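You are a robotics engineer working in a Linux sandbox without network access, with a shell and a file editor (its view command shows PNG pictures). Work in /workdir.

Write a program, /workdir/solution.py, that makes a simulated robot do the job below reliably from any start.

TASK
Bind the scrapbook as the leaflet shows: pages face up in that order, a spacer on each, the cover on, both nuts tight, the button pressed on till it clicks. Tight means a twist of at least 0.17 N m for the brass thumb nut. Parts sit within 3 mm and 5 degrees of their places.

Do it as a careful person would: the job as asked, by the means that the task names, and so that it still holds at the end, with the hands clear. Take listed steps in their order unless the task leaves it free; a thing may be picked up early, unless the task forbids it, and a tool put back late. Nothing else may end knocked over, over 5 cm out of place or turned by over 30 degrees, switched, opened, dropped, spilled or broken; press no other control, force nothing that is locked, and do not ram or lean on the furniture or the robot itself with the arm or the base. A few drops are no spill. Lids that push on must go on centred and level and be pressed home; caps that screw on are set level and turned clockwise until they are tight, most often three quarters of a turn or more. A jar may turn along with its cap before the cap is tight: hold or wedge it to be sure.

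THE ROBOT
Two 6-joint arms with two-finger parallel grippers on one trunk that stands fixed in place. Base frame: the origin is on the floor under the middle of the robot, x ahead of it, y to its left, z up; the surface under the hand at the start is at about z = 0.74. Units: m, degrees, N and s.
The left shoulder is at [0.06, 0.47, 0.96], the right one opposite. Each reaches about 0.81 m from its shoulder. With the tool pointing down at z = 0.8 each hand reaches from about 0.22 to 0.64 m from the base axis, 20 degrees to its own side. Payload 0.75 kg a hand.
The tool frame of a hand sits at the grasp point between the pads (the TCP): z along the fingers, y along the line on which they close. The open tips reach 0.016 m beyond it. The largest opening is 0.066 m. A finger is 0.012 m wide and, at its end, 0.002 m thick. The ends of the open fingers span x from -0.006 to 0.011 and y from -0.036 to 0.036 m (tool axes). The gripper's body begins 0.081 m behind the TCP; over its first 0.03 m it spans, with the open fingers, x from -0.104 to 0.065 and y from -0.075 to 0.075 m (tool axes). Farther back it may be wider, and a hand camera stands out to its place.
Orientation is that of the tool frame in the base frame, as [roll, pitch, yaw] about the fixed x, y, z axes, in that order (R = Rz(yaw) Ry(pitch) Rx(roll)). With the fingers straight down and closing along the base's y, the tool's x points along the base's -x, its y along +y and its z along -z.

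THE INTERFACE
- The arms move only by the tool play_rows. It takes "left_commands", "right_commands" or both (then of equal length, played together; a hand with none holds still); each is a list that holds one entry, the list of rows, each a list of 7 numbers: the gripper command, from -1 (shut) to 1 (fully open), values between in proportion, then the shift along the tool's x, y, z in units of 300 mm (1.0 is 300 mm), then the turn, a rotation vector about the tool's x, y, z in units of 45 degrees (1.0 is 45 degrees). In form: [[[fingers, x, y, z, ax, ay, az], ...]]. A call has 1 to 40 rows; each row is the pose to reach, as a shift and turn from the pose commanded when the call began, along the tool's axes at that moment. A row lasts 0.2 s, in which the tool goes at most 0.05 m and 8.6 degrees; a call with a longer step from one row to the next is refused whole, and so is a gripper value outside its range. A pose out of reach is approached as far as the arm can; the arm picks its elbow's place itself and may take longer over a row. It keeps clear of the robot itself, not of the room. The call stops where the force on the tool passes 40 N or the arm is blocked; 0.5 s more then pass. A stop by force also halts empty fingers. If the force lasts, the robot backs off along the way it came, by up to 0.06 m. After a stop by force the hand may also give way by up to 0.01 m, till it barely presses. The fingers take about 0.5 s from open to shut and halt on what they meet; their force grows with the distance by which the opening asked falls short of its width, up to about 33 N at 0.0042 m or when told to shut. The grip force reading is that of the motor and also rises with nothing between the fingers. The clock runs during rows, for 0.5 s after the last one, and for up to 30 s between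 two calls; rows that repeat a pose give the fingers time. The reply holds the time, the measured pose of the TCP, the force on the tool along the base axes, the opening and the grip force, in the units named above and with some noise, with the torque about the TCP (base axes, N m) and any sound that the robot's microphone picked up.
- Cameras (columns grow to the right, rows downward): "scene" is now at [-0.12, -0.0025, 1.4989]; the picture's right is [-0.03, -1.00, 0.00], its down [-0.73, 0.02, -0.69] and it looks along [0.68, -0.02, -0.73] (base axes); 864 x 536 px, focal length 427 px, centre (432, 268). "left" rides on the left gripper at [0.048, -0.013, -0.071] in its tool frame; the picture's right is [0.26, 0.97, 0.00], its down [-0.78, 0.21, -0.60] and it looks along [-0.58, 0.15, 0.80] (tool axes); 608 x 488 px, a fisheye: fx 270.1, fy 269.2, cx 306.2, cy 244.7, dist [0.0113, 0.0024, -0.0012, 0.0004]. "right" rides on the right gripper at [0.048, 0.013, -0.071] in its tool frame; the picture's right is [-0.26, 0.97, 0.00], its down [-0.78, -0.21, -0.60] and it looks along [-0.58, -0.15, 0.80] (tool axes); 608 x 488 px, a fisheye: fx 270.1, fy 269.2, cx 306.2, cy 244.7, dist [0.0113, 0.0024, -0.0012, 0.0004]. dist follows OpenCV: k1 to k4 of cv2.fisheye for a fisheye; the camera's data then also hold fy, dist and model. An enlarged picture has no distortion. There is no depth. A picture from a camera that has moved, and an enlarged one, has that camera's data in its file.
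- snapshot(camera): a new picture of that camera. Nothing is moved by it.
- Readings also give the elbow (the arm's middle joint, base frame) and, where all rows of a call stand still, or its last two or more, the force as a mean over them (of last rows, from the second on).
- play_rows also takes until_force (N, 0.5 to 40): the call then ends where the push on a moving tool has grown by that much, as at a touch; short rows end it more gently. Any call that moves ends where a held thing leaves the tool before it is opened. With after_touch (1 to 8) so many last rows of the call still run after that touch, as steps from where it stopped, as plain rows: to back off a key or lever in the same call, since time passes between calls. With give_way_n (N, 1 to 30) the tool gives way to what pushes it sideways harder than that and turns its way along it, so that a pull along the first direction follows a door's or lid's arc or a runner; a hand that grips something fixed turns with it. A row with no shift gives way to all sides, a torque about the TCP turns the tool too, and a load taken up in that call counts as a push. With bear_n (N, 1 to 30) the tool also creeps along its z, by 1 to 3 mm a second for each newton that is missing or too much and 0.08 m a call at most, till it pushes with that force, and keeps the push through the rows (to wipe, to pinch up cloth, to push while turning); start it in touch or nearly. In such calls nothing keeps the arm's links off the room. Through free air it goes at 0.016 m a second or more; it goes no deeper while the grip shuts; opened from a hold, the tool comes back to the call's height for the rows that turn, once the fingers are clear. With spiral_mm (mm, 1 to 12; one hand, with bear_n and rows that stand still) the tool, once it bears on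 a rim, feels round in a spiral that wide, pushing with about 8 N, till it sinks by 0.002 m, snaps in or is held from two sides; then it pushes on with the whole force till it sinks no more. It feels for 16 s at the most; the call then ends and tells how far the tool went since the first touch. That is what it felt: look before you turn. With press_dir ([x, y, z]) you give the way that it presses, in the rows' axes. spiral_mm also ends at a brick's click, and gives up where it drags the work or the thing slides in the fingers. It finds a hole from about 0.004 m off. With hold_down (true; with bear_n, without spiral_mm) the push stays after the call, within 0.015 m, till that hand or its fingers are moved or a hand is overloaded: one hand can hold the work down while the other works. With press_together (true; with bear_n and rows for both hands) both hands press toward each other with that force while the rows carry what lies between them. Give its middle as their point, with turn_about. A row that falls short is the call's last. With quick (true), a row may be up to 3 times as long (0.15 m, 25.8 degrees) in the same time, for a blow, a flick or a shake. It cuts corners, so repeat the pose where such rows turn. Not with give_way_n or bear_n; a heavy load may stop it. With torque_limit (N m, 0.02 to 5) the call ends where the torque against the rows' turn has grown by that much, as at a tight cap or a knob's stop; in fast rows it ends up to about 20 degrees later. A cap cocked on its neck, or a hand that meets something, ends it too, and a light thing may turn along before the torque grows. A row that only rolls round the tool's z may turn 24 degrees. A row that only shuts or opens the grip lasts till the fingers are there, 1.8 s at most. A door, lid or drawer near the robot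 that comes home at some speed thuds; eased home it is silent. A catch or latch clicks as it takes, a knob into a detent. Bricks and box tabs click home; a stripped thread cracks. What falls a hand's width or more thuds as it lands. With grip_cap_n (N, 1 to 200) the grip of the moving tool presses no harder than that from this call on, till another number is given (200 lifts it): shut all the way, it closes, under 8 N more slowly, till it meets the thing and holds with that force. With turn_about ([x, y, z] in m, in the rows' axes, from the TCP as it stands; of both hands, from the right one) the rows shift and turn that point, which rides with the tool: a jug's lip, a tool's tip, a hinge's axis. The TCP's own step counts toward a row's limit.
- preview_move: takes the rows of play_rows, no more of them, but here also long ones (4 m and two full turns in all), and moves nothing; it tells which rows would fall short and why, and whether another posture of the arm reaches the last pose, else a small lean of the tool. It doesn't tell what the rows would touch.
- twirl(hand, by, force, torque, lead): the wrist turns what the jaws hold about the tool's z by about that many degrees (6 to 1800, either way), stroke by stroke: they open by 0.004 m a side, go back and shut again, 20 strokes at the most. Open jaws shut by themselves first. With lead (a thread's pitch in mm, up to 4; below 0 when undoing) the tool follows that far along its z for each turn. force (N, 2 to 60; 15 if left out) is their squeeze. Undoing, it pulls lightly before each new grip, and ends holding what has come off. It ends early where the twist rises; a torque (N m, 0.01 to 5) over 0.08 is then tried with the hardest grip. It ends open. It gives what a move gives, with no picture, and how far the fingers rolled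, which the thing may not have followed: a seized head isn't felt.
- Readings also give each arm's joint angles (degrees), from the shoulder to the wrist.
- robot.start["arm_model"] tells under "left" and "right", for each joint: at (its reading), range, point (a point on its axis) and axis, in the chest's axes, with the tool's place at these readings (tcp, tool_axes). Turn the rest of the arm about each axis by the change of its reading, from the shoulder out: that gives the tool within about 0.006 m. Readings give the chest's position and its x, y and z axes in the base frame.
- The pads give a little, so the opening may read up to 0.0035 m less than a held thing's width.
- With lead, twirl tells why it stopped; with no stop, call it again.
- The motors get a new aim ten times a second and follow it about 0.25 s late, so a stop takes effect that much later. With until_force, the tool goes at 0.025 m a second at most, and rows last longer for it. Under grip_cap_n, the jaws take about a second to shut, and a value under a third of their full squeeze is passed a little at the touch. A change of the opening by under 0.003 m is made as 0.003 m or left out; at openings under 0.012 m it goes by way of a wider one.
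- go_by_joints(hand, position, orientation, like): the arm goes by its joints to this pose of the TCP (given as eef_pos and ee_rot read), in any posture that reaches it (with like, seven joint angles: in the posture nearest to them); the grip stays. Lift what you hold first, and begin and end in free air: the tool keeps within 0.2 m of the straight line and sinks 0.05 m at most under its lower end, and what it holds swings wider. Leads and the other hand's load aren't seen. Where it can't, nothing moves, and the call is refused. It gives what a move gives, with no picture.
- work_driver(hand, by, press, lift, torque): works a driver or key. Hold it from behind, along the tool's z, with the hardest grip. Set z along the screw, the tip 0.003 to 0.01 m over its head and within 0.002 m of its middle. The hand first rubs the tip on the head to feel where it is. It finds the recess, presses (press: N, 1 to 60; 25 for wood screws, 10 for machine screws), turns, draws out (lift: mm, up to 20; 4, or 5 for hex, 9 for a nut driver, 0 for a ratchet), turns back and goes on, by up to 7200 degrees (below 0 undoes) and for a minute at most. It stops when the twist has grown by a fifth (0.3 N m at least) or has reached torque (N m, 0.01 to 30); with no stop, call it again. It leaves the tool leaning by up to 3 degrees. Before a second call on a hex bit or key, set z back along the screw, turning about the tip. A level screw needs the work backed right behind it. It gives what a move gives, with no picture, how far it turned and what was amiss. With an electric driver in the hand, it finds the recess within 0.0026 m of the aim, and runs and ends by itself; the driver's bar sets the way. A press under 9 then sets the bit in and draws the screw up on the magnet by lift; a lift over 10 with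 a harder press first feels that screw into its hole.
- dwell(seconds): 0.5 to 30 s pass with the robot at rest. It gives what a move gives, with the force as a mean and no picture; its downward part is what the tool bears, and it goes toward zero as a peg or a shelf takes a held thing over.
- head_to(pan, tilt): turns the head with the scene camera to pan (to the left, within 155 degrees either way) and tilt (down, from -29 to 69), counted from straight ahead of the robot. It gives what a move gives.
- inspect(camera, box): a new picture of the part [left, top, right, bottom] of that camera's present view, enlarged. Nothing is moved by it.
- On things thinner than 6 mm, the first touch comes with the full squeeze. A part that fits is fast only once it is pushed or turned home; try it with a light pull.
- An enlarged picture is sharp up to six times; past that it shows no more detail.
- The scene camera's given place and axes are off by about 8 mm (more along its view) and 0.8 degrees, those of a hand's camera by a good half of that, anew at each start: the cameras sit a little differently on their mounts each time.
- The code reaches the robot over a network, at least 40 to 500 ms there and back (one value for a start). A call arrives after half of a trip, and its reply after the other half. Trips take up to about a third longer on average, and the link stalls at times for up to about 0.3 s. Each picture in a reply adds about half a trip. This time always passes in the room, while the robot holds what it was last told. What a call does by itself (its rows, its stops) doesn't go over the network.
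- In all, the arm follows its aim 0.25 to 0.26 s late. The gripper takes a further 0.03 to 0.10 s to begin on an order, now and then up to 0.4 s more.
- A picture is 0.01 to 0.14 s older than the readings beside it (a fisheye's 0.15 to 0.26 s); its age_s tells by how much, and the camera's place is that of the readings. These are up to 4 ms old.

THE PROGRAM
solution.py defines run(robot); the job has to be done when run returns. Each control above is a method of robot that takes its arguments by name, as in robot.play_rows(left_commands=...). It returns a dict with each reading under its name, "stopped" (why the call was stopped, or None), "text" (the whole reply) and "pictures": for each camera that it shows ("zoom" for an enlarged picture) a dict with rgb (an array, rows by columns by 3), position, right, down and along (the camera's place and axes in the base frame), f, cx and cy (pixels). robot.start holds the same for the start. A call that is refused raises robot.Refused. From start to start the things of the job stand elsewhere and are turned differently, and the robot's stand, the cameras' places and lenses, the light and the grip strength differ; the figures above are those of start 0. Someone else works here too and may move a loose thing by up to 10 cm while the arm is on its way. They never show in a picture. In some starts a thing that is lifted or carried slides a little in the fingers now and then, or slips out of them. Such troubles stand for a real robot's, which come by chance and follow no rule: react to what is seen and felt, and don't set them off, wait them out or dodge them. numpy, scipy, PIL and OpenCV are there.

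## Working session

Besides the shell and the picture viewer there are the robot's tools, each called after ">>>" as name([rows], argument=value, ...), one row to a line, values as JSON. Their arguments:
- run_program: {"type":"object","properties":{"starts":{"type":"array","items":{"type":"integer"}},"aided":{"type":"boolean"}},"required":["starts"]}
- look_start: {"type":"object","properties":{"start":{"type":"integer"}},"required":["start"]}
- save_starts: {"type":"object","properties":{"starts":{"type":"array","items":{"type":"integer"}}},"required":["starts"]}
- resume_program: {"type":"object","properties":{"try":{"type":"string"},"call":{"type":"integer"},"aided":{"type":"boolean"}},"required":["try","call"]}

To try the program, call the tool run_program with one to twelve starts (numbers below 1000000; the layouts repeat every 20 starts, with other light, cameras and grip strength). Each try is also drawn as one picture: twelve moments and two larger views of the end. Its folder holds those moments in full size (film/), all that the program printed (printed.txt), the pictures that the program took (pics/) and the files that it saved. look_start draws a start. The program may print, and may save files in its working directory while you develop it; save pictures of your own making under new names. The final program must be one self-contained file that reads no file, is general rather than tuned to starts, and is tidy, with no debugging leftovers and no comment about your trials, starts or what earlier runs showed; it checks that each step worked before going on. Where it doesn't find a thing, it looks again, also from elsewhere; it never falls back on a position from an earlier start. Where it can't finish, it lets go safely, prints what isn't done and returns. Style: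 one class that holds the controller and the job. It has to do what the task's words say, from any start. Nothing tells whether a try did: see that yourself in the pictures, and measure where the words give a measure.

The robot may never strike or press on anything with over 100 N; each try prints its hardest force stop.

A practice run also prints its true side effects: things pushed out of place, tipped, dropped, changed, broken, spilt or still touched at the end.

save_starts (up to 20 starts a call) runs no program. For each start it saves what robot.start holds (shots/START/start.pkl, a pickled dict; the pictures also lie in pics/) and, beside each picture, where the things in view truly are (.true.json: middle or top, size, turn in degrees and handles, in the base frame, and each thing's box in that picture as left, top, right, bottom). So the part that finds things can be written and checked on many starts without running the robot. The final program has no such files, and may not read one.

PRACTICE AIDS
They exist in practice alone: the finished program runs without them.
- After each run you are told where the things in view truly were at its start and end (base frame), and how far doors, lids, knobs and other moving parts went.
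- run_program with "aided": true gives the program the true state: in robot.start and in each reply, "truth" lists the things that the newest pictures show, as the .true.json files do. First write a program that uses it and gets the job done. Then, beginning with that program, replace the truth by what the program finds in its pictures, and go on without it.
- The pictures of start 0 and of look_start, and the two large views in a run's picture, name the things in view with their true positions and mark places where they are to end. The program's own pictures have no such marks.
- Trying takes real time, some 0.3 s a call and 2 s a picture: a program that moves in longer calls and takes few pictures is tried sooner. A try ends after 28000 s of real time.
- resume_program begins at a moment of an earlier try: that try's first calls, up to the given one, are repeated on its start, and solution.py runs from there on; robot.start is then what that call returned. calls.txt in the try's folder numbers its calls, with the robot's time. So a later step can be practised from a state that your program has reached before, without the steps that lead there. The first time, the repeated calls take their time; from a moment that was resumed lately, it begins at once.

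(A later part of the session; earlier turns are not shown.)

View /workdir/runs/002_start1/pics/000_scene.png

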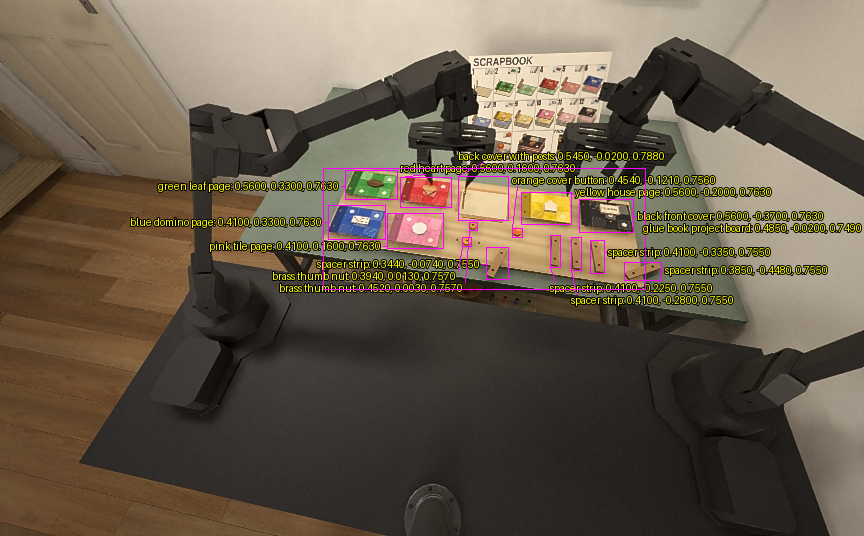

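```bash
cd /workdir; cat > lay.py <<'E'
import json,pickle,numpy as np
for s in range(20):
    th={}
    L=[]
    for c in ['scene','left','right']:
        for t in json.load(open(f'shots/{s}/pics/000_{c}.true.json'))['things']:
            k=(t['name'],tuple(t['centre']))
            if k not in th: th[k]=t
    b=[t for t in th.values() if 'board' in t['name']][0]
    d=pickle.load(open(f'shots/{s}/start.pkl','rb'))
    print('== start',s,'board',b['centre'],b['yaw'],b['foot_top_z'],d['head pan, tilt'],d['chest position'],d['chest axes'][0])
    for k,t in sorted(th.items()):
        if t is b: continue
        print('   %-24s %7.3f %7.3f %7.3f yaw %6.1f tilt %s'%(t['name'],*(np.array(t['centre'])-[b['centre'][0],b['centre'][1],0]),t['yaw'],t['tilt']), t['size'], {k:v for k,v in t.items() if k not in('name','centre','size','yaw','tilt','foot_top_z','box')} or '')
E
python3 lay.py
```

```text
== start 0 board [0.435, 0.03, 0.749] -90.0 [0.74, 0.759] [-1.6, 46.8] [0.0002, -0.0001, 0.9601] [1.0, 0.0004, 0.0]
   back cover with posts      0.060   0.000   0.788 yaw  -90.0 tilt 0 [0.14, 0.1, 0.074] 
   black front cover          0.075  -0.350   0.763 yaw  -90.0 tilt 0 [0.14, 0.1, 0.011] 
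   blue domino page          -0.075   0.350   0.763 yaw  -90.0 tilt 0 [0.14, 0.1, 0.011] 
   brass thumb nut           -0.042   0.072   0.757 yaw   35.0 tilt 0 [0.024, 0.024, 0.013] 
   brass thumb nut           -0.035  -0.066   0.757 yaw   88.0 tilt 0 [0.024, 0.024, 0.013] 
   green leaf page            0.075   0.350   0.763 yaw  -90.0 tilt 0 [0.14, 0.1, 0.011] 
   orange cover button       -0.063  -0.109   0.756 yaw  -96.0 tilt 0 [0.026, 0.026, 0.01] 
   pink tile page            -0.075   0.180   0.763 yaw  -90.0 tilt 0 [0.14, 0.1, 0.011] 
   red heart page             0.075   0.180   0.763 yaw  -90.0 tilt 0 [0.14, 0.1, 0.011] 
   spacer strip              -0.163  -0.231   0.750 yaw    2.0 tilt 90 [0.02, 0.1, 0.008] 
   spacer strip              -0.110  -0.043   0.755 yaw  -91.0 tilt 0 [0.02, 0.1, 0.008] 
   spacer strip              -0.095  -0.417   0.755 yaw  101.0 tilt 0 [0.02, 0.1, 0.008] 
   spacer strip              -0.075  -0.315   0.755 yaw  -87.0 tilt 0 [0.02, 0.1, 0.008] 
   spacer strip              -0.075  -0.205   0.755 yaw  -93.0 tilt 0 [0.02, 0.1, 0.008] 
   yellow house page          0.075  -0.180   0.763 yaw  -90.0 tilt 0 [0.14, 0.1, 0.011] 
== start 1 board [0.485, -0.02, 0.749] -90.0 [0.74, 0.759] [10.7, 58.5] [0.0, 0.0, 0.96] [1.0, 0.0, 0.0]
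   back cover with posts      0.060   0.000   0.788 yaw  -90.0 tilt 0 [0.14, 0.1, 0.074] 
   black front cover          0.075  -0.350   0.763 yaw  -90.0 tilt 0 [0.14, 0.1, 0.011] 
   blue domino page          -0.075   0.350   0.763 yaw  -90.0 tilt 0 [0.14, 0.1, 0.011] 
   brass thumb nut           -0.091   0.033   0.757 yaw  -23.0 tilt 0 [0.024, 0.024, 0.013] 
   brass thumb nut           -0.033   0.023   0.757 yaw  107.0 tilt 0 [0.024, 0.024, 0.013] 
   green leaf page            0.075   0.350   0.763 yaw  -90.0 tilt 0 [0.14, 0.1, 0.011] 
   orange cover button       -0.031  -0.101   0.756 yaw  175.0 tilt 0 [0.026, 0.026, 0.01] 
   pink tile page            -0.075   0.180   0.763 yaw  -90.0 tilt 0 [0.14, 0.1, 0.011] 
   red heart page             0.075   0.180   0.763 yaw  -90.0 tilt 0 [0.14, 0.1, 0.011] 
   spacer strip              -0.141  -0.054   0.755 yaw   72.0 tilt 0 [0.02, 0.1, 0.008] 
   spacer strip              -0.100  -0.428   0.755 yaw   30.0 tilt 0 [0.02, 0.1, 0.008] 
   spacer strip              -0.075  -0.315   0.755 yaw  -87.0 tilt 0 [0.02, 0.1, 0.008] 
   spacer strip              -0.075  -0.260   0.755 yaw  -90.0 tilt 0 [0.02, 0.1, 0.008] 
   spacer strip              -0.075  -0.205   0.755 yaw  -93.0 tilt 0 [0.02, 0.1, 0.008] 
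   yellow house page          0.075  -0.180   0.763 yaw  -90.0 tilt 0 [0.14, 0.1, 0.011] 
== start 2 board [0.485, -0.02, 0.749] -90.0 [0.74, 0.759] [-0.5, 51.9] [-0.0, 0.0001, 0.9598] [1.0, 0.0004, 0.0]
   back cover with posts      0.060   0.000   0.788 yaw  -90.0 tilt 0 [0.14, 0.1, 0.074] 
   black front cover          0.075  -0.350   0.763 yaw  -90.0 tilt 0 [0.14, 0.1, 0.011] 
   blue domino page          -0.075   0.350   0.763 yaw  -90.0 tilt 0 [0.14, 0.1, 0.011] 
   brass thumb nut           -0.058   0.053   0.757 yaw -175.0 tilt 0 [0.024, 0.024, 0.013] 
   brass thumb nut           -0.038  -0.040   0.757 yaw  177.0 tilt 0 [0.024, 0.024, 0.013] 
   green leaf page            0.075   0.350   0.763 yaw  -90.0 tilt 0 [0.14, 0.1, 0.011] 
   orange cover button       -0.022   0.003   0.756 yaw  -80.0 tilt 0 [0.026, 0.026, 0.01] 
   pink tile page            -0.075   0.180   0.763 yaw  -90.0 tilt 0 [0.14, 0.1, 0.011] 
   red heart page             0.075   0.180   0.763 yaw  -90.0 tilt 0 [0.14, 0.1, 0.011] 
   spacer strip              -0.112  -0.249   0.755 yaw   97.0 tilt 0 [0.02, 0.1, 0.008] 
   spacer strip              -0.102  -0.057   0.755 yaw  168.0 tilt 0 [0.02, 0.1, 0.008] 
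   spacer strip              -0.075  -0.315   0.755 yaw  -87.0 tilt 0 [0.02, 0.1, 0.008] 
   spacer strip              -0.075  -0.205   0.755 yaw  -93.0 tilt 0 [0.02, 0.1, 0.008] 
   spacer strip              -0.048  -0.397   0.755 yaw   36.0 tilt 0 [0.02, 0.1, 0.008] 
   yellow house page          0.075  -0.180   0.763 yaw  -90.0 tilt 0 [0.14, 0.1, 0.011] 
== start 3 board [0.485, 0.03, 0.749] -90.0 [0.74, 0.759] [-6.6, 45.5] [-0.0001, -0.0, 0.9599] [1.0, 0.0004, 0.0]
   back cover with posts      0.060   0.000   0.788 yaw  -90.0 tilt 0 [0.14, 0.1, 0.074] 
   black front cover          0.075  -0.350   0.763 yaw  -90.0 tilt 0 [0.14, 0.1, 0.011] 
   blue domino page          -0.075   0.350   0.763 yaw  -90.0 tilt 0 [0.14, 0.1, 0.011] 
   brass thumb nut           -0.090  -0.100   0.757 yaw -102.0 tilt 0 [0.024, 0.024, 0.013] 
   brass thumb nut           -0.030  -0.052   0.757 yaw -143.0 tilt 0 [0.024, 0.024, 0.013] 
   green leaf page            0.075   0.350   0.763 yaw  -90.0 tilt 0 [0.14, 0.1, 0.011] 
   orange cover button       -0.094   0.072   0.756 yaw   16.0 tilt 0 [0.026, 0.026, 0.01] 
   pink tile page            -0.075   0.180   0.763 yaw  -90.0 tilt 0 [0.14, 0.1, 0.011] 
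   red heart page             0.075   0.180   0.763 yaw  -90.0 tilt 0 [0.14, 0.1, 0.011] 
   spacer strip              -0.133  -0.405   0.755 yaw  -28.0 tilt 0 [0.02, 0.1, 0.008] 
   spacer strip              -0.075  -0.260   0.755 yaw  -90.0 tilt 0 [0.02, 0.1, 0.008] 
   spacer strip              -0.075  -0.205   0.755 yaw  -93.0 tilt 0 [0.02, 0.1, 0.008] 
   spacer strip              -0.075  -0.150   0.755 yaw  -88.0 tilt 0 [0.02, 0.1, 0.008] 
   spacer strip              -0.052  -0.428   0.755 yaw   15.0 tilt 0 [0.02, 0.1, 0.008] 
   yellow house page          0.075  -0.180   0.763 yaw  -90.0 tilt 0 [0.14, 0.1, 0.011] 
== start 4 board [0.485, -0.02, 0.749] -90.0 [0.74, 0.759] [-11.9, 58.6] [0.0002, 0.0, 0.96] [1.0, 0.0, 0.0]
   back cover with posts      0.060   0.000   0.788 yaw  -90.0 tilt 0 [0.14, 0.1, 0.074] 
   black front cover          0.075  -0.350   0.763 yaw  -90.0 tilt 0 [0.14, 0.1, 0.011] 
   blue domino page          -0.075   0.350   0.763 yaw  -90.0 tilt 0 [0.14, 0.1, 0.011] 
   brass thumb nut           -0.055  -0.053   0.757 yaw    0.0 tilt 0 [0.024, 0.024, 0.013] 
   brass thumb nut           -0.032   0.080   0.757 yaw  176.0 tilt 0 [0.024, 0.024, 0.013] 
   green leaf page            0.075   0.350   0.763 yaw  -90.0 tilt 0 [0.14, 0.1, 0.011] 
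   orange cover button       -0.029   0.001   0.756 yaw    9.0 tilt 0 [0.026, 0.026, 0.01] 
   pink tile page            -0.075   0.180   0.763 yaw  -90.0 tilt 0 [0.14, 0.1, 0.011] 
   red heart page             0.075   0.180   0.763 yaw  -90.0 tilt 0 [0.14, 0.1, 0.011] 
   spacer strip              -0.121   0.070   0.755 yaw  -81.0 tilt 0 [0.02, 0.1, 0.008] 
   spacer strip              -0.107  -0.116   0.755 yaw -122.0 tilt 0 [0.02, 0.1, 0.008] 
   spacer strip              -0.075  -0.315   0.755 yaw  -87.0 tilt 0 [0.02, 0.1, 0.008] 
   spacer strip              -0.057  -0.418   0.755 yaw  -42.0 tilt 0 [0.02, 0.1, 0.008] 
   spacer strip              -0.044  -0.257   0.755 yaw -113.0 tilt 0 [0.02, 0.1, 0.008] 
   yellow house page          0.075  -0.180   0.763 yaw  -90.0 tilt 0 [0.14, 0.1, 0.011] 
== start 5 board [0.435, 0.03, 0.749] -90.0 [0.74, 0.759] [6.2, 56.1] [0.0, 0.0, 0.96] [1.0, 0.0, 0.0]
   back cover with posts      0.060   0.000   0.788 yaw  -90.0 tilt 0 [0.14, 0.1, 0.074] 
   black front cover          0.075  -0.350   0.763 yaw  -90.0 tilt 0 [0.14, 0.1, 0.011] 
   blue domino page          -0.075   0.350   0.763 yaw  -90.0 tilt 0 [0.14, 0.1, 0.011] 
   brass thumb nut           -0.088   0.028   0.757 yaw   11.0 tilt 0 [0.024, 0.024, 0.013] 
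   brass thumb nut           -0.046  -0.006   0.757 yaw   95.0 tilt 0 [0.024, 0.024, 0.013] 
   green leaf page            0.075   0.350   0.763 yaw  -90.0 tilt 0 [0.14, 0.1, 0.011] 
   orange cover button       -0.038   0.058   0.756 yaw  -83.0 tilt 0 [0.026, 0.026, 0.01] 
   pink tile page            -0.075   0.180   0.763 yaw  -90.0 tilt 0 [0.14, 0.1, 0.011] 
   red heart page             0.075   0.180   0.763 yaw  -90.0 tilt 0 [0.14, 0.1, 0.011] 
   spacer strip              -0.175  -0.098   0.744 yaw   -2.0 tilt 180 [0.02, 0.1, 0.008] 
   spacer strip              -0.160   0.078   0.749 yaw    0.0 tilt 36 [0.02, 0.1, 0.008] 
   spacer strip              -0.095  -0.420   0.755 yaw  107.0 tilt 0 [0.02, 0.1, 0.008] 
   spacer strip              -0.095  -0.310   0.755 yaw  -94.0 tilt 0 [0.02, 0.1, 0.008] 
   spacer strip              -0.080  -0.111   0.755 yaw   30.0 tilt 0 [0.02, 0.1, 0.008] 
   yellow house page          0.075  -0.180   0.763 yaw  -90.0 tilt 0 [0.14, 0.1, 0.011] 
== start 6 board [0.435, 0.03, 0.749] -90.0 [0.74, 0.759] [-10.6, 63.6] [-0.0, -0.0, 0.96] [1.0, 0.0, 0.0]
   back cover with posts      0.060   0.000   0.788 yaw  -90.0 tilt 0 [0.14, 0.1, 0.074] 
   black front cover          0.075  -0.350   0.763 yaw  -90.0 tilt 0 [0.14, 0.1, 0.011] 
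   blue domino page          -0.075   0.350   0.763 yaw  -90.0 tilt 0 [0.14, 0.1, 0.011] 
   brass thumb nut           -0.080  -0.017   0.757 yaw    8.0 tilt 0 [0.024, 0.024, 0.013] 
   brass thumb nut           -0.073   0.039   0.757 yaw   94.0 tilt 0 [0.024, 0.024, 0.013] 
   green leaf page            0.075   0.350   0.763 yaw  -90.0 tilt 0 [0.14, 0.1, 0.011] 
   orange cover button       -0.085  -0.060   0.756 yaw  -90.0 tilt 0 [0.026, 0.026, 0.01] 
   pink tile page            -0.075   0.180   0.763 yaw  -90.0 tilt 0 [0.14, 0.1, 0.011] 
   red heart page             0.075   0.180   0.763 yaw  -90.0 tilt 0 [0.14, 0.1, 0.011] 
   spacer strip              -0.145  -0.164   0.755 yaw  170.0 tilt 0 [0.02, 0.1, 0.008] 
   spacer strip              -0.075  -0.370   0.755 yaw  -92.0 tilt 0 [0.02, 0.1, 0.008] 
   spacer strip              -0.075  -0.315   0.755 yaw  -87.0 tilt 0 [0.02, 0.1, 0.008] 
   spacer strip              -0.075  -0.260   0.755 yaw  -90.0 tilt 0 [0.02, 0.1, 0.008] 
   spacer strip              -0.046  -0.111   0.755 yaw  -93.0 tilt 0 [0.02, 0.1, 0.008] 
   yellow house page          0.075  -0.180   0.763 yaw  -90.0 tilt 0 [0.14, 0.1, 0.011] 
== start 7 board [0.485, -0.02, 0.749] -90.0 [0.74, 0.759] [-1.8, 60.2] [0.0001, 0.0, 0.9599] [1.0, 0.0004, 0.0]
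   back cover with posts      0.060   0.000   0.788 yaw  -90.0 tilt 0 [0.14, 0.1, 0.074] 
   black front cover          0.075  -0.350   0.763 yaw  -90.0 tilt 0 [0.14, 0.1, 0.011] 
   blue domino page          -0.075   0.350   0.763 yaw  -90.0 tilt 0 [0.14, 0.1, 0.011] 
   brass thumb nut           -0.041   0.074   0.757 yaw -117.0 tilt 0 [0.024, 0.024, 0.013] 
   brass thumb nut           -0.037  -0.021   0.757 yaw  -90.0 tilt 0 [0.024, 0.024, 0.013] 
   green leaf page            0.075   0.350   0.763 yaw  -90.0 tilt 0 [0.14, 0.1, 0.011] 
   orange cover button       -0.084   0.061   0.757 yaw  146.0 tilt 0 [0.026, 0.026, 0.01] 
   pink tile page            -0.075   0.180   0.763 yaw  -90.0 tilt 0 [0.14, 0.1, 0.011] 
   red heart page             0.075   0.180   0.763 yaw  -90.0 tilt 0 [0.14, 0.1, 0.011] 
   spacer strip              -0.137  -0.185   0.755 yaw -179.0 tilt 0 [0.02, 0.1, 0.008] 
   spacer strip              -0.092  -0.427   0.755 yaw   42.0 tilt 0 [0.02, 0.1, 0.008] 
   spacer strip              -0.075  -0.315   0.755 yaw  -87.0 tilt 0 [0.02, 0.1, 0.008] 
   spacer strip              -0.075  -0.260   0.755 yaw  -90.0 tilt 0 [0.02, 0.1, 0.008] 
   spacer strip              -0.021  -0.124   0.755 yaw -171.0 tilt 0 [0.02, 0.1, 0.008] 
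   yellow house page          0.075  -0.180   0.763 yaw  -90.0 tilt 0 [0.14, 0.1, 0.011] 
== start 8 board [0.435, 0.03, 0.749] -90.0 [0.74, 0.759] [-3.0, 63.7] [0.0001, -0.0002, 0.9598] [1.0, 0.0004, 0.0]
   back cover with posts      0.060   0.000   0.788 yaw  -90.0 tilt 0 [0.14, 0.1, 0.074] 
   black front cover          0.075  -0.350   0.763 yaw  -90.0 tilt 0 [0.14, 0.1, 0.011] 
   blue domino page          -0.075   0.350   0.763 yaw  -90.0 tilt 0 [0.14, 0.1, 0.011] 
   brass thumb nut           -0.033  -0.016   0.757 yaw   45.0 tilt 0 [0.024, 0.024, 0.013] 
   brass thumb nut           -0.018  -0.062   0.757 yaw -167.0 tilt 0 [0.024, 0.024, 0.013] 
   green leaf page            0.075   0.350   0.763 yaw  -90.0 tilt 0 [0.14, 0.1, 0.011] 
   orange cover button       -0.095  -0.036   0.756 yaw -147.0 tilt 0 [0.026, 0.026, 0.01] 
   pink tile page            -0.075   0.180   0.763 yaw  -90.0 tilt 0 [0.14, 0.1, 0.011] 
   red heart page             0.075   0.180   0.763 yaw  -90.0 tilt 0 [0.14, 0.1, 0.011] 
   spacer strip              -0.075  -0.260   0.755 yaw  -90.0 tilt 0 [0.02, 0.1, 0.008] 
   spacer strip              -0.075  -0.205   0.755 yaw  -93.0 tilt 0 [0.02, 0.1, 0.008] 
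   spacer strip              -0.075  -0.150   0.755 yaw  -88.0 tilt 0 [0.02, 0.1, 0.008] 
   spacer strip              -0.056  -0.425   0.755 yaw   98.0 tilt 0 [0.02, 0.1, 0.008] 
   spacer strip              -0.045  -0.323   0.755 yaw  125.0 tilt 0 [0.02, 0.1, 0.008] 
   yellow house page          0.075  -0.180   0.763 yaw  -90.0 tilt 0 [0.14, 0.1, 0.011] 
== start 9 board [0.485, -0.07, 0.749] -90.0 [0.74, 0.759] [-7.8, 61.4] [0.0001, 0.0001, 0.9599] [1.0, 0.0, 0.0]
   back cover with posts      0.060   0.000   0.788 yaw  -90.0 tilt 0 [0.14, 0.1, 0.074] 
   black front cover          0.075  -0.350   0.763 yaw  -90.0 tilt 0 [0.14, 0.1, 0.011] 
   blue domino page          -0.075   0.350   0.763 yaw  -90.0 tilt 0 [0.14, 0.1, 0.011] 
   brass thumb nut           -0.051  -0.061   0.757 yaw -128.0 tilt 0 [0.024, 0.024, 0.013] 
   brass thumb nut           -0.021   0.080   0.757 yaw   -4.0 tilt 0 [0.024, 0.024, 0.013] 
   green leaf page            0.075   0.350   0.763 yaw  -90.0 tilt 0 [0.14, 0.1, 0.011] 
   orange cover button       -0.039   0.010   0.756 yaw  163.0 tilt 0 [0.026, 0.026, 0.01] 
   pink tile page            -0.075   0.180   0.763 yaw  -90.0 tilt 0 [0.14, 0.1, 0.011] 
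   red heart page             0.075   0.180   0.763 yaw  -90.0 tilt 0 [0.14, 0.1, 0.011] 
   spacer strip              -0.133  -0.262   0.755 yaw  -88.0 tilt 0 [0.02, 0.1, 0.008] 
   spacer strip              -0.117  -0.148   0.755 yaw   91.0 tilt 0 [0.02, 0.1, 0.008] 
   spacer strip              -0.108  -0.352   0.755 yaw    4.0 tilt 0 [0.02, 0.1, 0.008] 
   spacer strip              -0.075  -0.205   0.755 yaw  -93.0 tilt 0 [0.02, 0.1, 0.008] 
   spacer strip              -0.037  -0.382   0.755 yaw  -48.0 tilt 0 [0.02, 0.1, 0.008] 
   yellow house page          0.075  -0.180   0.763 yaw  -90.0 tilt 0 [0.14, 0.1, 0.011] 
== start 10 board [0.485, -0.02, 0.749] -90.0 [0.74, 0.759] [2.8, 59.7] [-0.0, 0.0002, 0.9601] [1.0, 0.0004, 0.0]
   back cover with posts      0.060   0.000   0.788 yaw  -90.0 tilt 0 [0.14, 0.1, 0.074] 
   black front cover          0.075  -0.350   0.763 yaw  -90.0 tilt 0 [0.14, 0.1, 0.011] 
   blue domino page          -0.075   0.350   0.763 yaw  -90.0 tilt 0 [0.14, 0.1, 0.011] 
   brass thumb nut           -0.019  -0.092   0.757 yaw  146.0 tilt 0 [0.024, 0.024, 0.013] 
   brass thumb nut           -0.019  -0.049   0.757 yaw   92.0 tilt 0 [0.024, 0.024, 0.013] 
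   green leaf page            0.075   0.350   0.763 yaw  -90.0 tilt 0 [0.14, 0.1, 0.011] 
   orange cover button       -0.057   0.051   0.756 yaw   85.0 tilt 0 [0.026, 0.026, 0.01] 
   pink tile page            -0.075   0.180   0.763 yaw  -90.0 tilt 0 [0.14, 0.1, 0.011] 
   red heart page             0.075   0.180   0.763 yaw  -90.0 tilt 0 [0.14, 0.1, 0.011] 
   spacer strip              -0.138  -0.148   0.755 yaw   93.0 tilt 0 [0.02, 0.1, 0.008] 
   spacer strip              -0.132  -0.325   0.755 yaw  -82.0 tilt 0 [0.02, 0.1, 0.008] 
   spacer strip              -0.117  -0.378   0.755 yaw  -78.0 tilt 0 [0.02, 0.1, 0.008] 
   spacer strip              -0.075  -0.260   0.755 yaw  -90.0 tilt 0 [0.02, 0.1, 0.008] 
   spacer strip              -0.075  -0.205   0.755 yaw  -93.0 tilt 0 [0.02, 0.1, 0.008] 
   yellow house page          0.075  -0.180   0.763 yaw  -90.0 tilt 0 [0.14, 0.1, 0.011] 
== start 11 board [0.435, 0.03, 0.749] -90.0 [0.74, 0.759] [8.5, 47.9] [0.0001, -0.0001, 0.9601] [1.0, 0.0, 0.0]
   back cover with posts      0.060   0.000   0.788 yaw  -90.0 tilt 0 [0.14, 0.1, 0.074] 
   black front cover          0.075  -0.350   0.763 yaw  -90.0 tilt 0 [0.14, 0.1, 0.011] 
   blue domino page          -0.075   0.350   0.763 yaw  -90.0 tilt 0 [0.14, 0.1, 0.011] 
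   brass thumb nut           -0.060   0.079   0.757 yaw -150.0 tilt 0 [0.024, 0.024, 0.013] 
   brass thumb nut           -0.031   0.032   0.757 yaw  177.0 tilt 0 [0.024, 0.024, 0.013] 
   green leaf page            0.075   0.350   0.763 yaw  -90.0 tilt 0 [0.14, 0.1, 0.011] 
   orange cover button       -0.047  -0.038   0.756 yaw  117.0 tilt 0 [0.026, 0.026, 0.01] 
   pink tile page            -0.075   0.180   0.763 yaw  -90.0 tilt 0 [0.14, 0.1, 0.011] 
   red heart page             0.075   0.180   0.763 yaw  -90.0 tilt 0 [0.14, 0.1, 0.011] 
   spacer strip              -0.126  -0.420   0.755 yaw   71.0 tilt 0 [0.02, 0.1, 0.008] 
   spacer strip              -0.075  -0.315   0.755 yaw  -87.0 tilt 0 [0.02, 0.1, 0.008] 
   spacer strip              -0.075  -0.260   0.755 yaw  -90.0 tilt 0 [0.02, 0.1, 0.008] 
   spacer strip              -0.075  -0.205   0.755 yaw  -93.0 tilt 0 [0.02, 0.1, 0.008] 
   spacer strip              -0.046  -0.150   0.755 yaw  -92.0 tilt 0 [0.02, 0.1, 0.008] 
   yellow house page          0.075  -0.180   0.763 yaw  -90.0 tilt 0 [0.14, 0.1, 0.011] 
== start 12 board [0.435, 0.03, 0.749] -90.0 [0.74, 0.759] [-6.8, 47.8] [-0.0, -0.0, 0.96] [1.0, 0.0, 0.0]
   back cover with posts      0.060   0.000   0.788 yaw  -90.0 tilt 0 [0.14, 0.1, 0.074] 
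   black front cover          0.075  -0.350   0.763 yaw  -90.0 tilt 0 [0.14, 0.1, 0.011] 
   blue domino page          -0.075   0.350   0.763 yaw  -90.0 tilt 0 [0.14, 0.1, 0.011] 
   brass thumb nut           -0.085   0.000   0.757 yaw  -90.0 tilt 0 [0.024, 0.024, 0.013] 
   brass thumb nut           -0.057   0.057   0.757 yaw   44.0 tilt 0 [0.024, 0.024, 0.013] 
   green leaf page            0.075   0.350   0.763 yaw  -90.0 tilt 0 [0.14, 0.1, 0.011] 
   orange cover button       -0.032  -0.083   0.756 yaw -169.0 tilt 0 [0.026, 0.026, 0.01] 
   pink tile page            -0.075   0.180   0.763 yaw  -90.0 tilt 0 [0.14, 0.1, 0.011] 
   red heart page             0.075   0.180   0.763 yaw  -90.0 tilt 0 [0.14, 0.1, 0.011] 
   spacer strip              -0.119  -0.157   0.755 yaw  -82.0 tilt 0 [0.02, 0.1, 0.008] 
   spacer strip              -0.117  -0.074   0.755 yaw  126.0 tilt 0 [0.02, 0.1, 0.008] 
   spacer strip              -0.075  -0.315   0.755 yaw  -87.0 tilt 0 [0.02, 0.1, 0.008] 
   spacer strip              -0.075  -0.205   0.755 yaw  -93.0 tilt 0 [0.02, 0.1, 0.008] 
   spacer strip              -0.043  -0.376   0.755 yaw  -65.0 tilt 0 [0.02, 0.1, 0.008] 
   yellow house page          0.075  -0.180   0.763 yaw  -90.0 tilt 0 [0.14, 0.1, 0.011] 
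== start 13 board [0.485, -0.02, 0.749] -90.0 [0.74, 0.759] [6.2, 62.2] [-0.0, -0.0, 0.9601] [1.0, 0.0, 0.0]
   back cover with posts      0.060   0.000   0.788 yaw  -90.0 tilt 0 [0.14, 0.1, 0.074] 
   black front cover          0.075  -0.350   0.763 yaw  -90.0 tilt 0 [0.14, 0.1, 0.011] 
   blue domino page          -0.075   0.350   0.763 yaw  -90.0 tilt 0 [0.14, 0.1, 0.011] 
   brass thumb nut           -0.084  -0.048   0.757 yaw  119.0 tilt 0 [0.024, 0.024, 0.013] 
   brass thumb nut           -0.059   0.077   0.757 yaw   -5.0 tilt 0 [0.024, 0.024, 0.013] 
   green leaf page            0.075   0.350   0.763 yaw  -90.0 tilt 0 [0.14, 0.1, 0.011] 
   orange cover button       -0.082  -0.108   0.756 yaw   63.0 tilt 0 [0.026, 0.026, 0.01] 
   pink tile page            -0.075   0.180   0.763 yaw  -90.0 tilt 0 [0.14, 0.1, 0.011] 
   red heart page             0.075   0.180   0.763 yaw  -90.0 tilt 0 [0.14, 0.1, 0.011] 
   spacer strip              -0.147  -0.131   0.755 yaw  -31.0 tilt 0 [0.02, 0.1, 0.008] 
   spacer strip              -0.129  -0.268   0.755 yaw  -91.0 tilt 0 [0.02, 0.1, 0.008] 
   spacer strip              -0.075  -0.315   0.755 yaw  -87.0 tilt 0 [0.02, 0.1, 0.008] 
   spacer strip              -0.046  -0.426   0.755 yaw -148.0 tilt 0 [0.02, 0.1, 0.008] 
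   spacer strip              -0.023  -0.222   0.755 yaw  -12.0 tilt 0 [0.02, 0.1, 0.008] 
   yellow house page          0.075  -0.180   0.763 yaw  -90.0 tilt 0 [0.14, 0.1, 0.011] 
== start 14 board [0.485, -0.02, 0.749] -90.0 [0.74, 0.759] [3.8, 42.8] [0.0001, 0.0001, 0.9599] [1.0, 0.0, 0.0]
   back cover with posts      0.060   0.000   0.788 yaw  -90.0 tilt 0 [0.14, 0.1, 0.074] 
   black front cover          0.075  -0.350   0.763 yaw  -90.0 tilt 0 [0.14, 0.1, 0.011] 
   blue domino page          -0.075   0.350   0.763 yaw  -90.0 tilt 0 [0.14, 0.1, 0.011] 
   brass thumb nut           -0.082  -0.102   0.757 yaw   73.0 tilt 0 [0.024, 0.024, 0.013] 
   brass thumb nut           -0.065  -0.044   0.757 yaw -170.0 tilt 0 [0.024, 0.024, 0.013] 
   green leaf page            0.075   0.350   0.763 yaw  -90.0 tilt 0 [0.14, 0.1, 0.011] 
   orange cover button       -0.022  -0.080   0.756 yaw  116.0 tilt 0 [0.026, 0.026, 0.01] 
   pink tile page            -0.075   0.180   0.763 yaw  -90.0 tilt 0 [0.14, 0.1, 0.011] 
   red heart page             0.075   0.180   0.763 yaw  -90.0 tilt 0 [0.14, 0.1, 0.011] 
   spacer strip              -0.141  -0.425   0.755 yaw  108.0 tilt 0 [0.02, 0.1, 0.008] 
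   spacer strip              -0.121   0.065   0.755 yaw   62.0 tilt 0 [0.02, 0.1, 0.008] 
   spacer strip              -0.075  -0.370   0.755 yaw  -92.0 tilt 0 [0.02, 0.1, 0.008] 
   spacer strip              -0.075  -0.315   0.755 yaw  -87.0 tilt 0 [0.02, 0.1, 0.008] 
   spacer strip              -0.039  -0.239   0.755 yaw   61.0 tilt 0 [0.02, 0.1, 0.008] 
   yellow house page          0.075  -0.180   0.763 yaw  -90.0 tilt 0 [0.14, 0.1, 0.011] 
== start 15 board [0.435, 0.03, 0.749] -90.0 [0.74, 0.759] [-3.6, 44.0] [0.0001, 0.0001, 0.9598] [1.0, 0.0, 0.0]
   back cover with posts      0.060   0.000   0.788 yaw  -90.0 tilt 0 [0.14, 0.1, 0.074] 
   black front cover          0.075  -0.350   0.763 yaw  -90.0 tilt 0 [0.14, 0.1, 0.011] 
   blue domino page          -0.075   0.350   0.763 yaw  -90.0 tilt 0 [0.14, 0.1, 0.011] 
   brass thumb nut           -0.062   0.052   0.757 yaw  -45.0 tilt 0 [0.024, 0.024, 0.013] 
   brass thumb nut           -0.043   0.003   0.757 yaw   -7.0 tilt 0 [0.024, 0.024, 0.013] 
   green leaf page            0.075   0.350   0.763 yaw  -90.0 tilt 0 [0.14, 0.1, 0.011] 
   orange cover button       -0.051  -0.082   0.756 yaw  113.0 tilt 0 [0.026, 0.026, 0.01] 
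   pink tile page            -0.075   0.180   0.763 yaw  -90.0 tilt 0 [0.14, 0.1, 0.011] 
   red heart page             0.075   0.180   0.763 yaw  -90.0 tilt 0 [0.14, 0.1, 0.011] 
   spacer strip              -0.161  -0.352   0.749 yaw  179.0 tilt 34 [0.02, 0.1, 0.008] 
   spacer strip              -0.130  -0.118   0.755 yaw  128.0 tilt 0 [0.02, 0.1, 0.008] 
   spacer strip              -0.093  -0.285   0.755 yaw   12.0 tilt 0 [0.02, 0.1, 0.008] 
   spacer strip              -0.075  -0.370   0.755 yaw  -92.0 tilt 0 [0.02, 0.1, 0.008] 
   spacer strip              -0.075  -0.205   0.755 yaw  -93.0 tilt 0 [0.02, 0.1, 0.008] 
   yellow house page          0.075  -0.180   0.763 yaw  -90.0 tilt 0 [0.14, 0.1, 0.011] 
== start 16 board [0.485, -0.02, 0.749] -90.0 [0.74, 0.759] [4.0, 42.4] [-0.0, 0.0001, 0.9598] [1.0, 0.0, 0.0]
   back cover with posts      0.060   0.000   0.788 yaw  -90.0 tilt 0 [0.14, 0.1, 0.074] 
   black front cover          0.075  -0.350   0.763 yaw  -90.0 tilt 0 [0.14, 0.1, 0.011] 
   blue domino page          -0.075   0.350   0.763 yaw  -90.0 tilt 0 [0.14, 0.1, 0.011] 
   brass thumb nut           -0.066  -0.052   0.757 yaw   34.0 tilt 0 [0.024, 0.024, 0.013] 
   brass thumb nut           -0.028   0.080   0.757 yaw  171.0 tilt 0 [0.024, 0.024, 0.013] 
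   green leaf page            0.075   0.350   0.763 yaw  -90.0 tilt 0 [0.14, 0.1, 0.011] 
   orange cover button       -0.067  -0.107   0.756 yaw  -79.0 tilt 0 [0.026, 0.026, 0.01] 
   pink tile page            -0.075   0.180   0.763 yaw  -90.0 tilt 0 [0.14, 0.1, 0.011] 
   red heart page             0.075   0.180   0.763 yaw  -90.0 tilt 0 [0.14, 0.1, 0.011] 
   spacer strip              -0.136  -0.215   0.755 yaw  -80.0 tilt 0 [0.02, 0.1, 0.008] 
   spacer strip              -0.114  -0.264   0.755 yaw   93.0 tilt 0 [0.02, 0.1, 0.008] 
   spacer strip              -0.075  -0.315   0.755 yaw  -87.0 tilt 0 [0.02, 0.1, 0.008] 
   spacer strip              -0.075  -0.150   0.755 yaw  -88.0 tilt 0 [0.02, 0.1, 0.008] 
   spacer strip              -0.044  -0.410   0.755 yaw  -34.0 tilt 0 [0.02, 0.1, 0.008] 
   yellow house page          0.075  -0.180   0.763 yaw  -90.0 tilt 0 [0.14, 0.1, 0.011] 
== start 17 board [0.485, 0.03, 0.749] -90.0 [0.74, 0.759] [4.6, 55.1] [0.0003, 0.0, 0.9601] [1.0, 0.0, 0.0]
   back cover with posts      0.060   0.000   0.788 yaw  -90.0 tilt 0 [0.14, 0.1, 0.074] 
   black front cover          0.075  -0.350   0.763 yaw  -90.0 tilt 0 [0.14, 0.1, 0.011] 
   blue domino page          -0.075   0.350   0.763 yaw  -90.0 tilt 0 [0.14, 0.1, 0.011] 
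   brass thumb nut           -0.085   0.060   0.757 yaw  -90.0 tilt 0 [0.024, 0.024, 0.013] 
   brass thumb nut           -0.037  -0.067   0.757 yaw   27.0 tilt 0 [0.024, 0.024, 0.013] 
   green leaf page            0.075   0.350   0.763 yaw  -90.0 tilt 0 [0.14, 0.1, 0.011] 
   orange cover button       -0.026   0.025   0.756 yaw  -69.0 tilt 0 [0.026, 0.026, 0.01] 
   pink tile page            -0.075   0.180   0.763 yaw  -90.0 tilt 0 [0.14, 0.1, 0.011] 
   red heart page             0.075   0.180   0.763 yaw  -90.0 tilt 0 [0.14, 0.1, 0.011] 
   spacer strip              -0.151  -0.012   0.755 yaw  -32.0 tilt 19 [0.02, 0.1, 0.008] 
   spacer strip              -0.099  -0.144   0.755 yaw   73.0 tilt 0 [0.02, 0.1, 0.008] 
   spacer strip              -0.075  -0.315   0.755 yaw  -87.0 tilt 0 [0.02, 0.1, 0.008] 
   spacer strip              -0.075  -0.205   0.755 yaw  -93.0 tilt 0 [0.02, 0.1, 0.008] 
   spacer strip              -0.054  -0.391   0.755 yaw   87.0 tilt 0 [0.02, 0.1, 0.008] 
   yellow house page          0.075  -0.180   0.763 yaw  -90.0 tilt 0 [0.14, 0.1, 0.011] 
== start 18 board [0.435, 0.03, 0.749] -90.0 [0.74, 0.759] [5.2, 58.4] [0.0002, -0.0, 0.9599] [1.0, 0.0004, 0.0]
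   back cover with posts      0.060   0.000   0.788 yaw  -90.0 tilt 0 [0.14, 0.1, 0.074] 
   black front cover          0.075  -0.350   0.763 yaw  -90.0 tilt 0 [0.14, 0.1, 0.011] 
   blue domino page          -0.075   0.350   0.763 yaw  -90.0 tilt 0 [0.14, 0.1, 0.011] 
   brass thumb nut           -0.085   0.000   0.757 yaw  -90.0 tilt 0 [0.024, 0.024, 0.013] 
   brass thumb nut           -0.041   0.037   0.757 yaw  -49.0 tilt 0 [0.024, 0.024, 0.013] 
   green leaf page            0.075   0.350   0.763 yaw  -90.0 tilt 0 [0.14, 0.1, 0.011] 
   orange cover button       -0.027  -0.038   0.756 yaw  176.0 tilt 0 [0.026, 0.026, 0.01] 
   pink tile page            -0.075   0.180   0.763 yaw  -90.0 tilt 0 [0.14, 0.1, 0.011] 
   red heart page             0.075   0.180   0.763 yaw  -90.0 tilt 0 [0.14, 0.1, 0.011] 
   spacer strip              -0.176  -0.042   0.744 yaw   -2.0 tilt 180 [0.02, 0.1, 0.008] 
   spacer strip              -0.103  -0.377   0.755 yaw  121.0 tilt 0 [0.02, 0.1, 0.008] 
   spacer strip              -0.099  -0.305   0.755 yaw  -78.0 tilt 0 [0.02, 0.1, 0.008] 
   spacer strip              -0.075  -0.260   0.755 yaw  -90.0 tilt 0 [0.02, 0.1, 0.008] 
   spacer strip              -0.075  -0.205   0.755 yaw  -93.0 tilt 0 [0.02, 0.1, 0.008] 
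   yellow house page          0.075  -0.180   0.763 yaw  -90.0 tilt 0 [0.14, 0.1, 0.011] 
== start 19 board [0.435, 0.03, 0.749] -90.0 [0.74, 0.759] [6.3, 58.4] [-0.0001, 0.0, 0.96] [1.0, 0.0, 0.0]
   back cover with posts      0.060   0.000   0.788 yaw  -90.0 tilt 0 [0.14, 0.1, 0.074] 
   black front cover          0.075  -0.350   0.763 yaw  -90.0 tilt 0 [0.14, 0.1, 0.011] 
   blue domino page          -0.075   0.350   0.763 yaw  -90.0 tilt 0 [0.14, 0.1, 0.011] 
   brass thumb nut           -0.039   0.055   0.757 yaw -149.0 tilt 0 [0.024, 0.024, 0.013] 
   brass thumb nut           -0.038  -0.079   0.757 yaw  -18.0 tilt 0 [0.024, 0.024, 0.013] 
   green leaf page            0.075   0.350   0.763 yaw  -90.0 tilt 0 [0.14, 0.1, 0.011] 
   orange cover button       -0.042  -0.015   0.756 yaw  -19.0 tilt 0 [0.026, 0.026, 0.01] 
   pink tile page            -0.075   0.180   0.763 yaw  -90.0 tilt 0 [0.14, 0.1, 0.011] 
   red heart page             0.075   0.180   0.763 yaw  -90.0 tilt 0 [0.14, 0.1, 0.011] 
   spacer strip              -0.126  -0.106   0.755 yaw -151.0 tilt 0 [0.02, 0.1, 0.008] 
   spacer strip              -0.075  -0.370   0.755 yaw  -92.0 tilt 0 [0.02, 0.1, 0.008] 
   spacer strip              -0.075  -0.315   0.755 yaw  -87.0 tilt 0 [0.02, 0.1, 0.008] 
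   spacer strip              -0.075  -0.260   0.755 yaw  -90.0 tilt 0 [0.02, 0.1, 0.008] 
   spacer strip              -0.075  -0.205   0.755 yaw  -93.0 tilt 0 [0.02, 0.1, 0.008] 
   yellow house page          0.075  -0.180   0.763 yaw  -90.0 tilt 0 [0.14, 0.1, 0.011] 
```

```bash
cd /workdir; cat > solution.py <<'E'
import numpy as np
from scipy.spatial.transform import Rotation as Rot
def run(robot):
    s=robot.start
    # arms up and outward
    L=[[1,0,0.045*(i+1)/0.3,-0.01*(i+1)/0.3,0,0,0] for i in range(8)]
    R=[[1,0,-0.03*(i+1)/0.3,-0.01*(i+1)/0.3,0,0,0] for i in range(8)]
    r=robot.play_rows(left_commands=[L],right_commands=[R])
    print(r['text']); print(r.keys(), r['pictures'].keys())
    r=robot.head_to(pan=0,tilt=45)
    print(r['text']); print(r.keys(), r['pictures'].keys())
    r=robot.snapshot(camera='scene')
    print(r['text']); print(r.keys(), r['pictures'].keys())
    for box in ([350,100,550,250],[360,110,450,180],[440,110,530,180],[350,170,440,240],[430,175,520,245],[190,270,390,400],[360,270,560,400],[470,270,670,400],[370,270,470,340]):
        r=robot.inspect(camera='scene',box=box)
        print(r['text']); print({k:(v if k!='rgb' else v.shape) for k,v in r['pictures']['zoom'].items()})
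E
```

```text
(no output)
```

>>> run_program(starts=[0])

```text
start 0: the program ran to its end; ended at 7 s after 12 calls; force stops 0; side effects: none; picture: runs/003_start0/film.png
truly, at the start (base frame, m): green leaf page middle [0.51, 0.38, 0.763], turned -90.0 degrees; spacer strip middle [0.325, -0.013, 0.755], turned -91.0 degrees; red heart page middle [0.51, 0.21, 0.763], turned -90.0 degrees; spacer strip middle [0.36, -0.175, 0.755], turned -93.0 degrees; blue domino page middle [0.36, 0.38, 0.763], turned -90.0 degrees; spacer strip middle [0.272, -0.201, 0.75], turned 2.0 degrees; yellow house page middle [0.51, -0.15, 0.763], turned -90.0 degrees; spacer strip middle [0.36, -0.285, 0.755], turned -87.0 degrees; pink tile page middle [0.36, 0.21, 0.763], turned -90.0 degrees; spacer strip middle [0.34, -0.387, 0.755], turned 101.0 degrees; black front cover middle [0.51, -0.32, 0.763], turned -90.0 degrees; brass thumb nut middle [0.4, -0.036, 0.757], turned 88.0 degrees; brass thumb nut middle [0.393, 0.102, 0.757], turned 35.0 degrees; orange cover button middle [0.372, -0.079, 0.756], turned -96.0 degrees; glue book project board middle [0.435, 0.03, 0.749], turned -90.0 degrees; back cover with posts middle [0.495, 0.03, 0.788], turned -90.0 degrees
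truly, at the end (base frame, m): green leaf page middle [0.51, 0.38, 0.763], turned -90.0 degrees; spacer strip middle [0.325, -0.013, 0.755], turned -91.0 degrees; red heart page middle [0.51, 0.21, 0.763], turned -90.0 degrees; spacer strip middle [0.36, -0.175, 0.755], turned -93.0 degrees; blue domino page middle [0.36, 0.38, 0.763], turned -90.0 degrees; spacer strip middle [0.272, -0.201, 0.75], turned 2.0 degrees; yellow house page middle [0.51, -0.15, 0.763], turned -90.0 degrees; spacer strip middle [0.36, -0.285, 0.755], turned -87.0 degrees; pink tile page middle [0.36, 0.21, 0.763], turned -90.0 degrees; spacer strip middle [0.34, -0.387, 0.755], turned 101.0 degrees; black front cover middle [0.51, -0.32, 0.763], turned -90.0 degrees; brass thumb nut middle [0.4, -0.036, 0.757], turned 88.0 degrees; brass thumb nut middle [0.393, 0.102, 0.757], turned 35.0 degrees; orange cover button middle [0.372, -0.079, 0.756], turned -96.0 degrees
-04, -7.072e-01]), 'along': array([ 7.072e-01, -4.000e-04, -7.070e-01]), 'f': 3268.7, 'cx': 638.7, 'cy': 1209.8, 'age_s': 0.033, 'rgb': (536, 864, 3)}
7.66 times; it has an f, cx and cy of its own
{'position': array([-1.1830e-01, -1.0000e-04,  1.5016e+00]), 'right': array([-5.e-04, -1.e+00,  0.e+00]), 'down': array([-7.070e-01,  4.000e-04, -7.072e-01]), 'along': array([ 7.072e-01, -4.000e-04, -7.070e-01]), 'f': 3268.7, 'cx': 26.2, 'cy': 1209.8, 'age_s': 0.032, 'rgb': (536, 864, 3)}
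7.66 times; it has an f, cx and cy of its own
{'position': array([-1.1830e-01, -1.0000e-04,  1.5016e+00]), 'right': array([-5.e-04, -1.e+00,  0.e+00]), 'down': array([-7.070e-01,  4.000e-04, -7.072e-01]), 'along': array([ 7.072e-01, -4.000e-04, -7.070e-01]), 'f': 3268.7, 'cx': 715.3, 'cy': 750.4, 'age_s': 0.032, 'rgb': (536, 864, 3)}
7.66 times; it has an f, cx and cy of its own
{'position': array([-1.1830e-01, -1.0000e-04,  1.5016e+00]), 'right': array([-5.e-04, -1.e+00,  0.e+00]), 'down': array([-7.070e-01,  4.000e-04, -7.072e-01]), 'along': array([ 7.072e-01, -4.000e-04, -7.070e-01]), 'f': 3268.7, 'cx': 102.7, 'cy': 712.1, 'age_s': 0.018, 'rgb': (536, 864, 3)}
4.12 times; it has an f, cx and cy of its own
{'position': array([-1.1830e-01, -1.0000e-04,  1.5016e+00]), 'right': array([-5.e-04, -1.e+00,  0.e+00]), 'down': array([-7.070e-01,  4.000e-04, -7.072e-01]), 'along': array([ 7.072e-01, -4.000e-04, -7.070e-01]), 'f': 1760.1, 'cx': 1017.5, 'cy': -8.2, 'age_s': 0.038, 'rgb': (536, 864, 3)}
4.12 times; it has an f, cx and cy of its own
{'position': array([-1.1830e-01, -1.0000e-04,  1.5016e+00]), 'right': array([-5.e-04, -1.e+00,  0.e+00]), 'down': array([-7.070e-01,  4.000e-04, -7.072e-01]), 'along': array([ 7.072e-01, -4.000e-04, -7.070e-01]), 'f': 1760.1, 'cx': 316.6, 'cy': -8.2, 'age_s': 0.024, 'rgb': (536, 864, 3)}
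4.12 times; it has an f, cx and cy of its own
{'position': array([-1.1830e-01, -1.0000e-04,  1.5016e+00]), 'right': array([-5.e-04, -1.e+00,  0.e+00]), 'down': array([-7.070e-01,  4.000e-04, -7.072e-01]), 'along': array([ 7.072e-01, -4.000e-04, -7.070e-01]), 'f': 1760.1, 'cx': -137.0, 'cy': -8.2, 'age_s': 0.03, 'rgb': (536, 864, 3)}
7.66 times; it has an f, cx and cy of its own
{'position': array([-1.1830e-01, -1.0000e-04,  1.5016e+00]), 'right': array([-5.e-04, -1.e+00,  0.e+00]), 'down': array([-7.070e-01,  4.000e-04, -7.072e-01]), 'along': array([ 7.072e-01, -4.000e-04, -7.070e-01]), 'f': 3268.7, 'cx': 523.9, 'cy': -15.3, 'age_s': 0.03, 'rgb': (536, 864, 3)}
```

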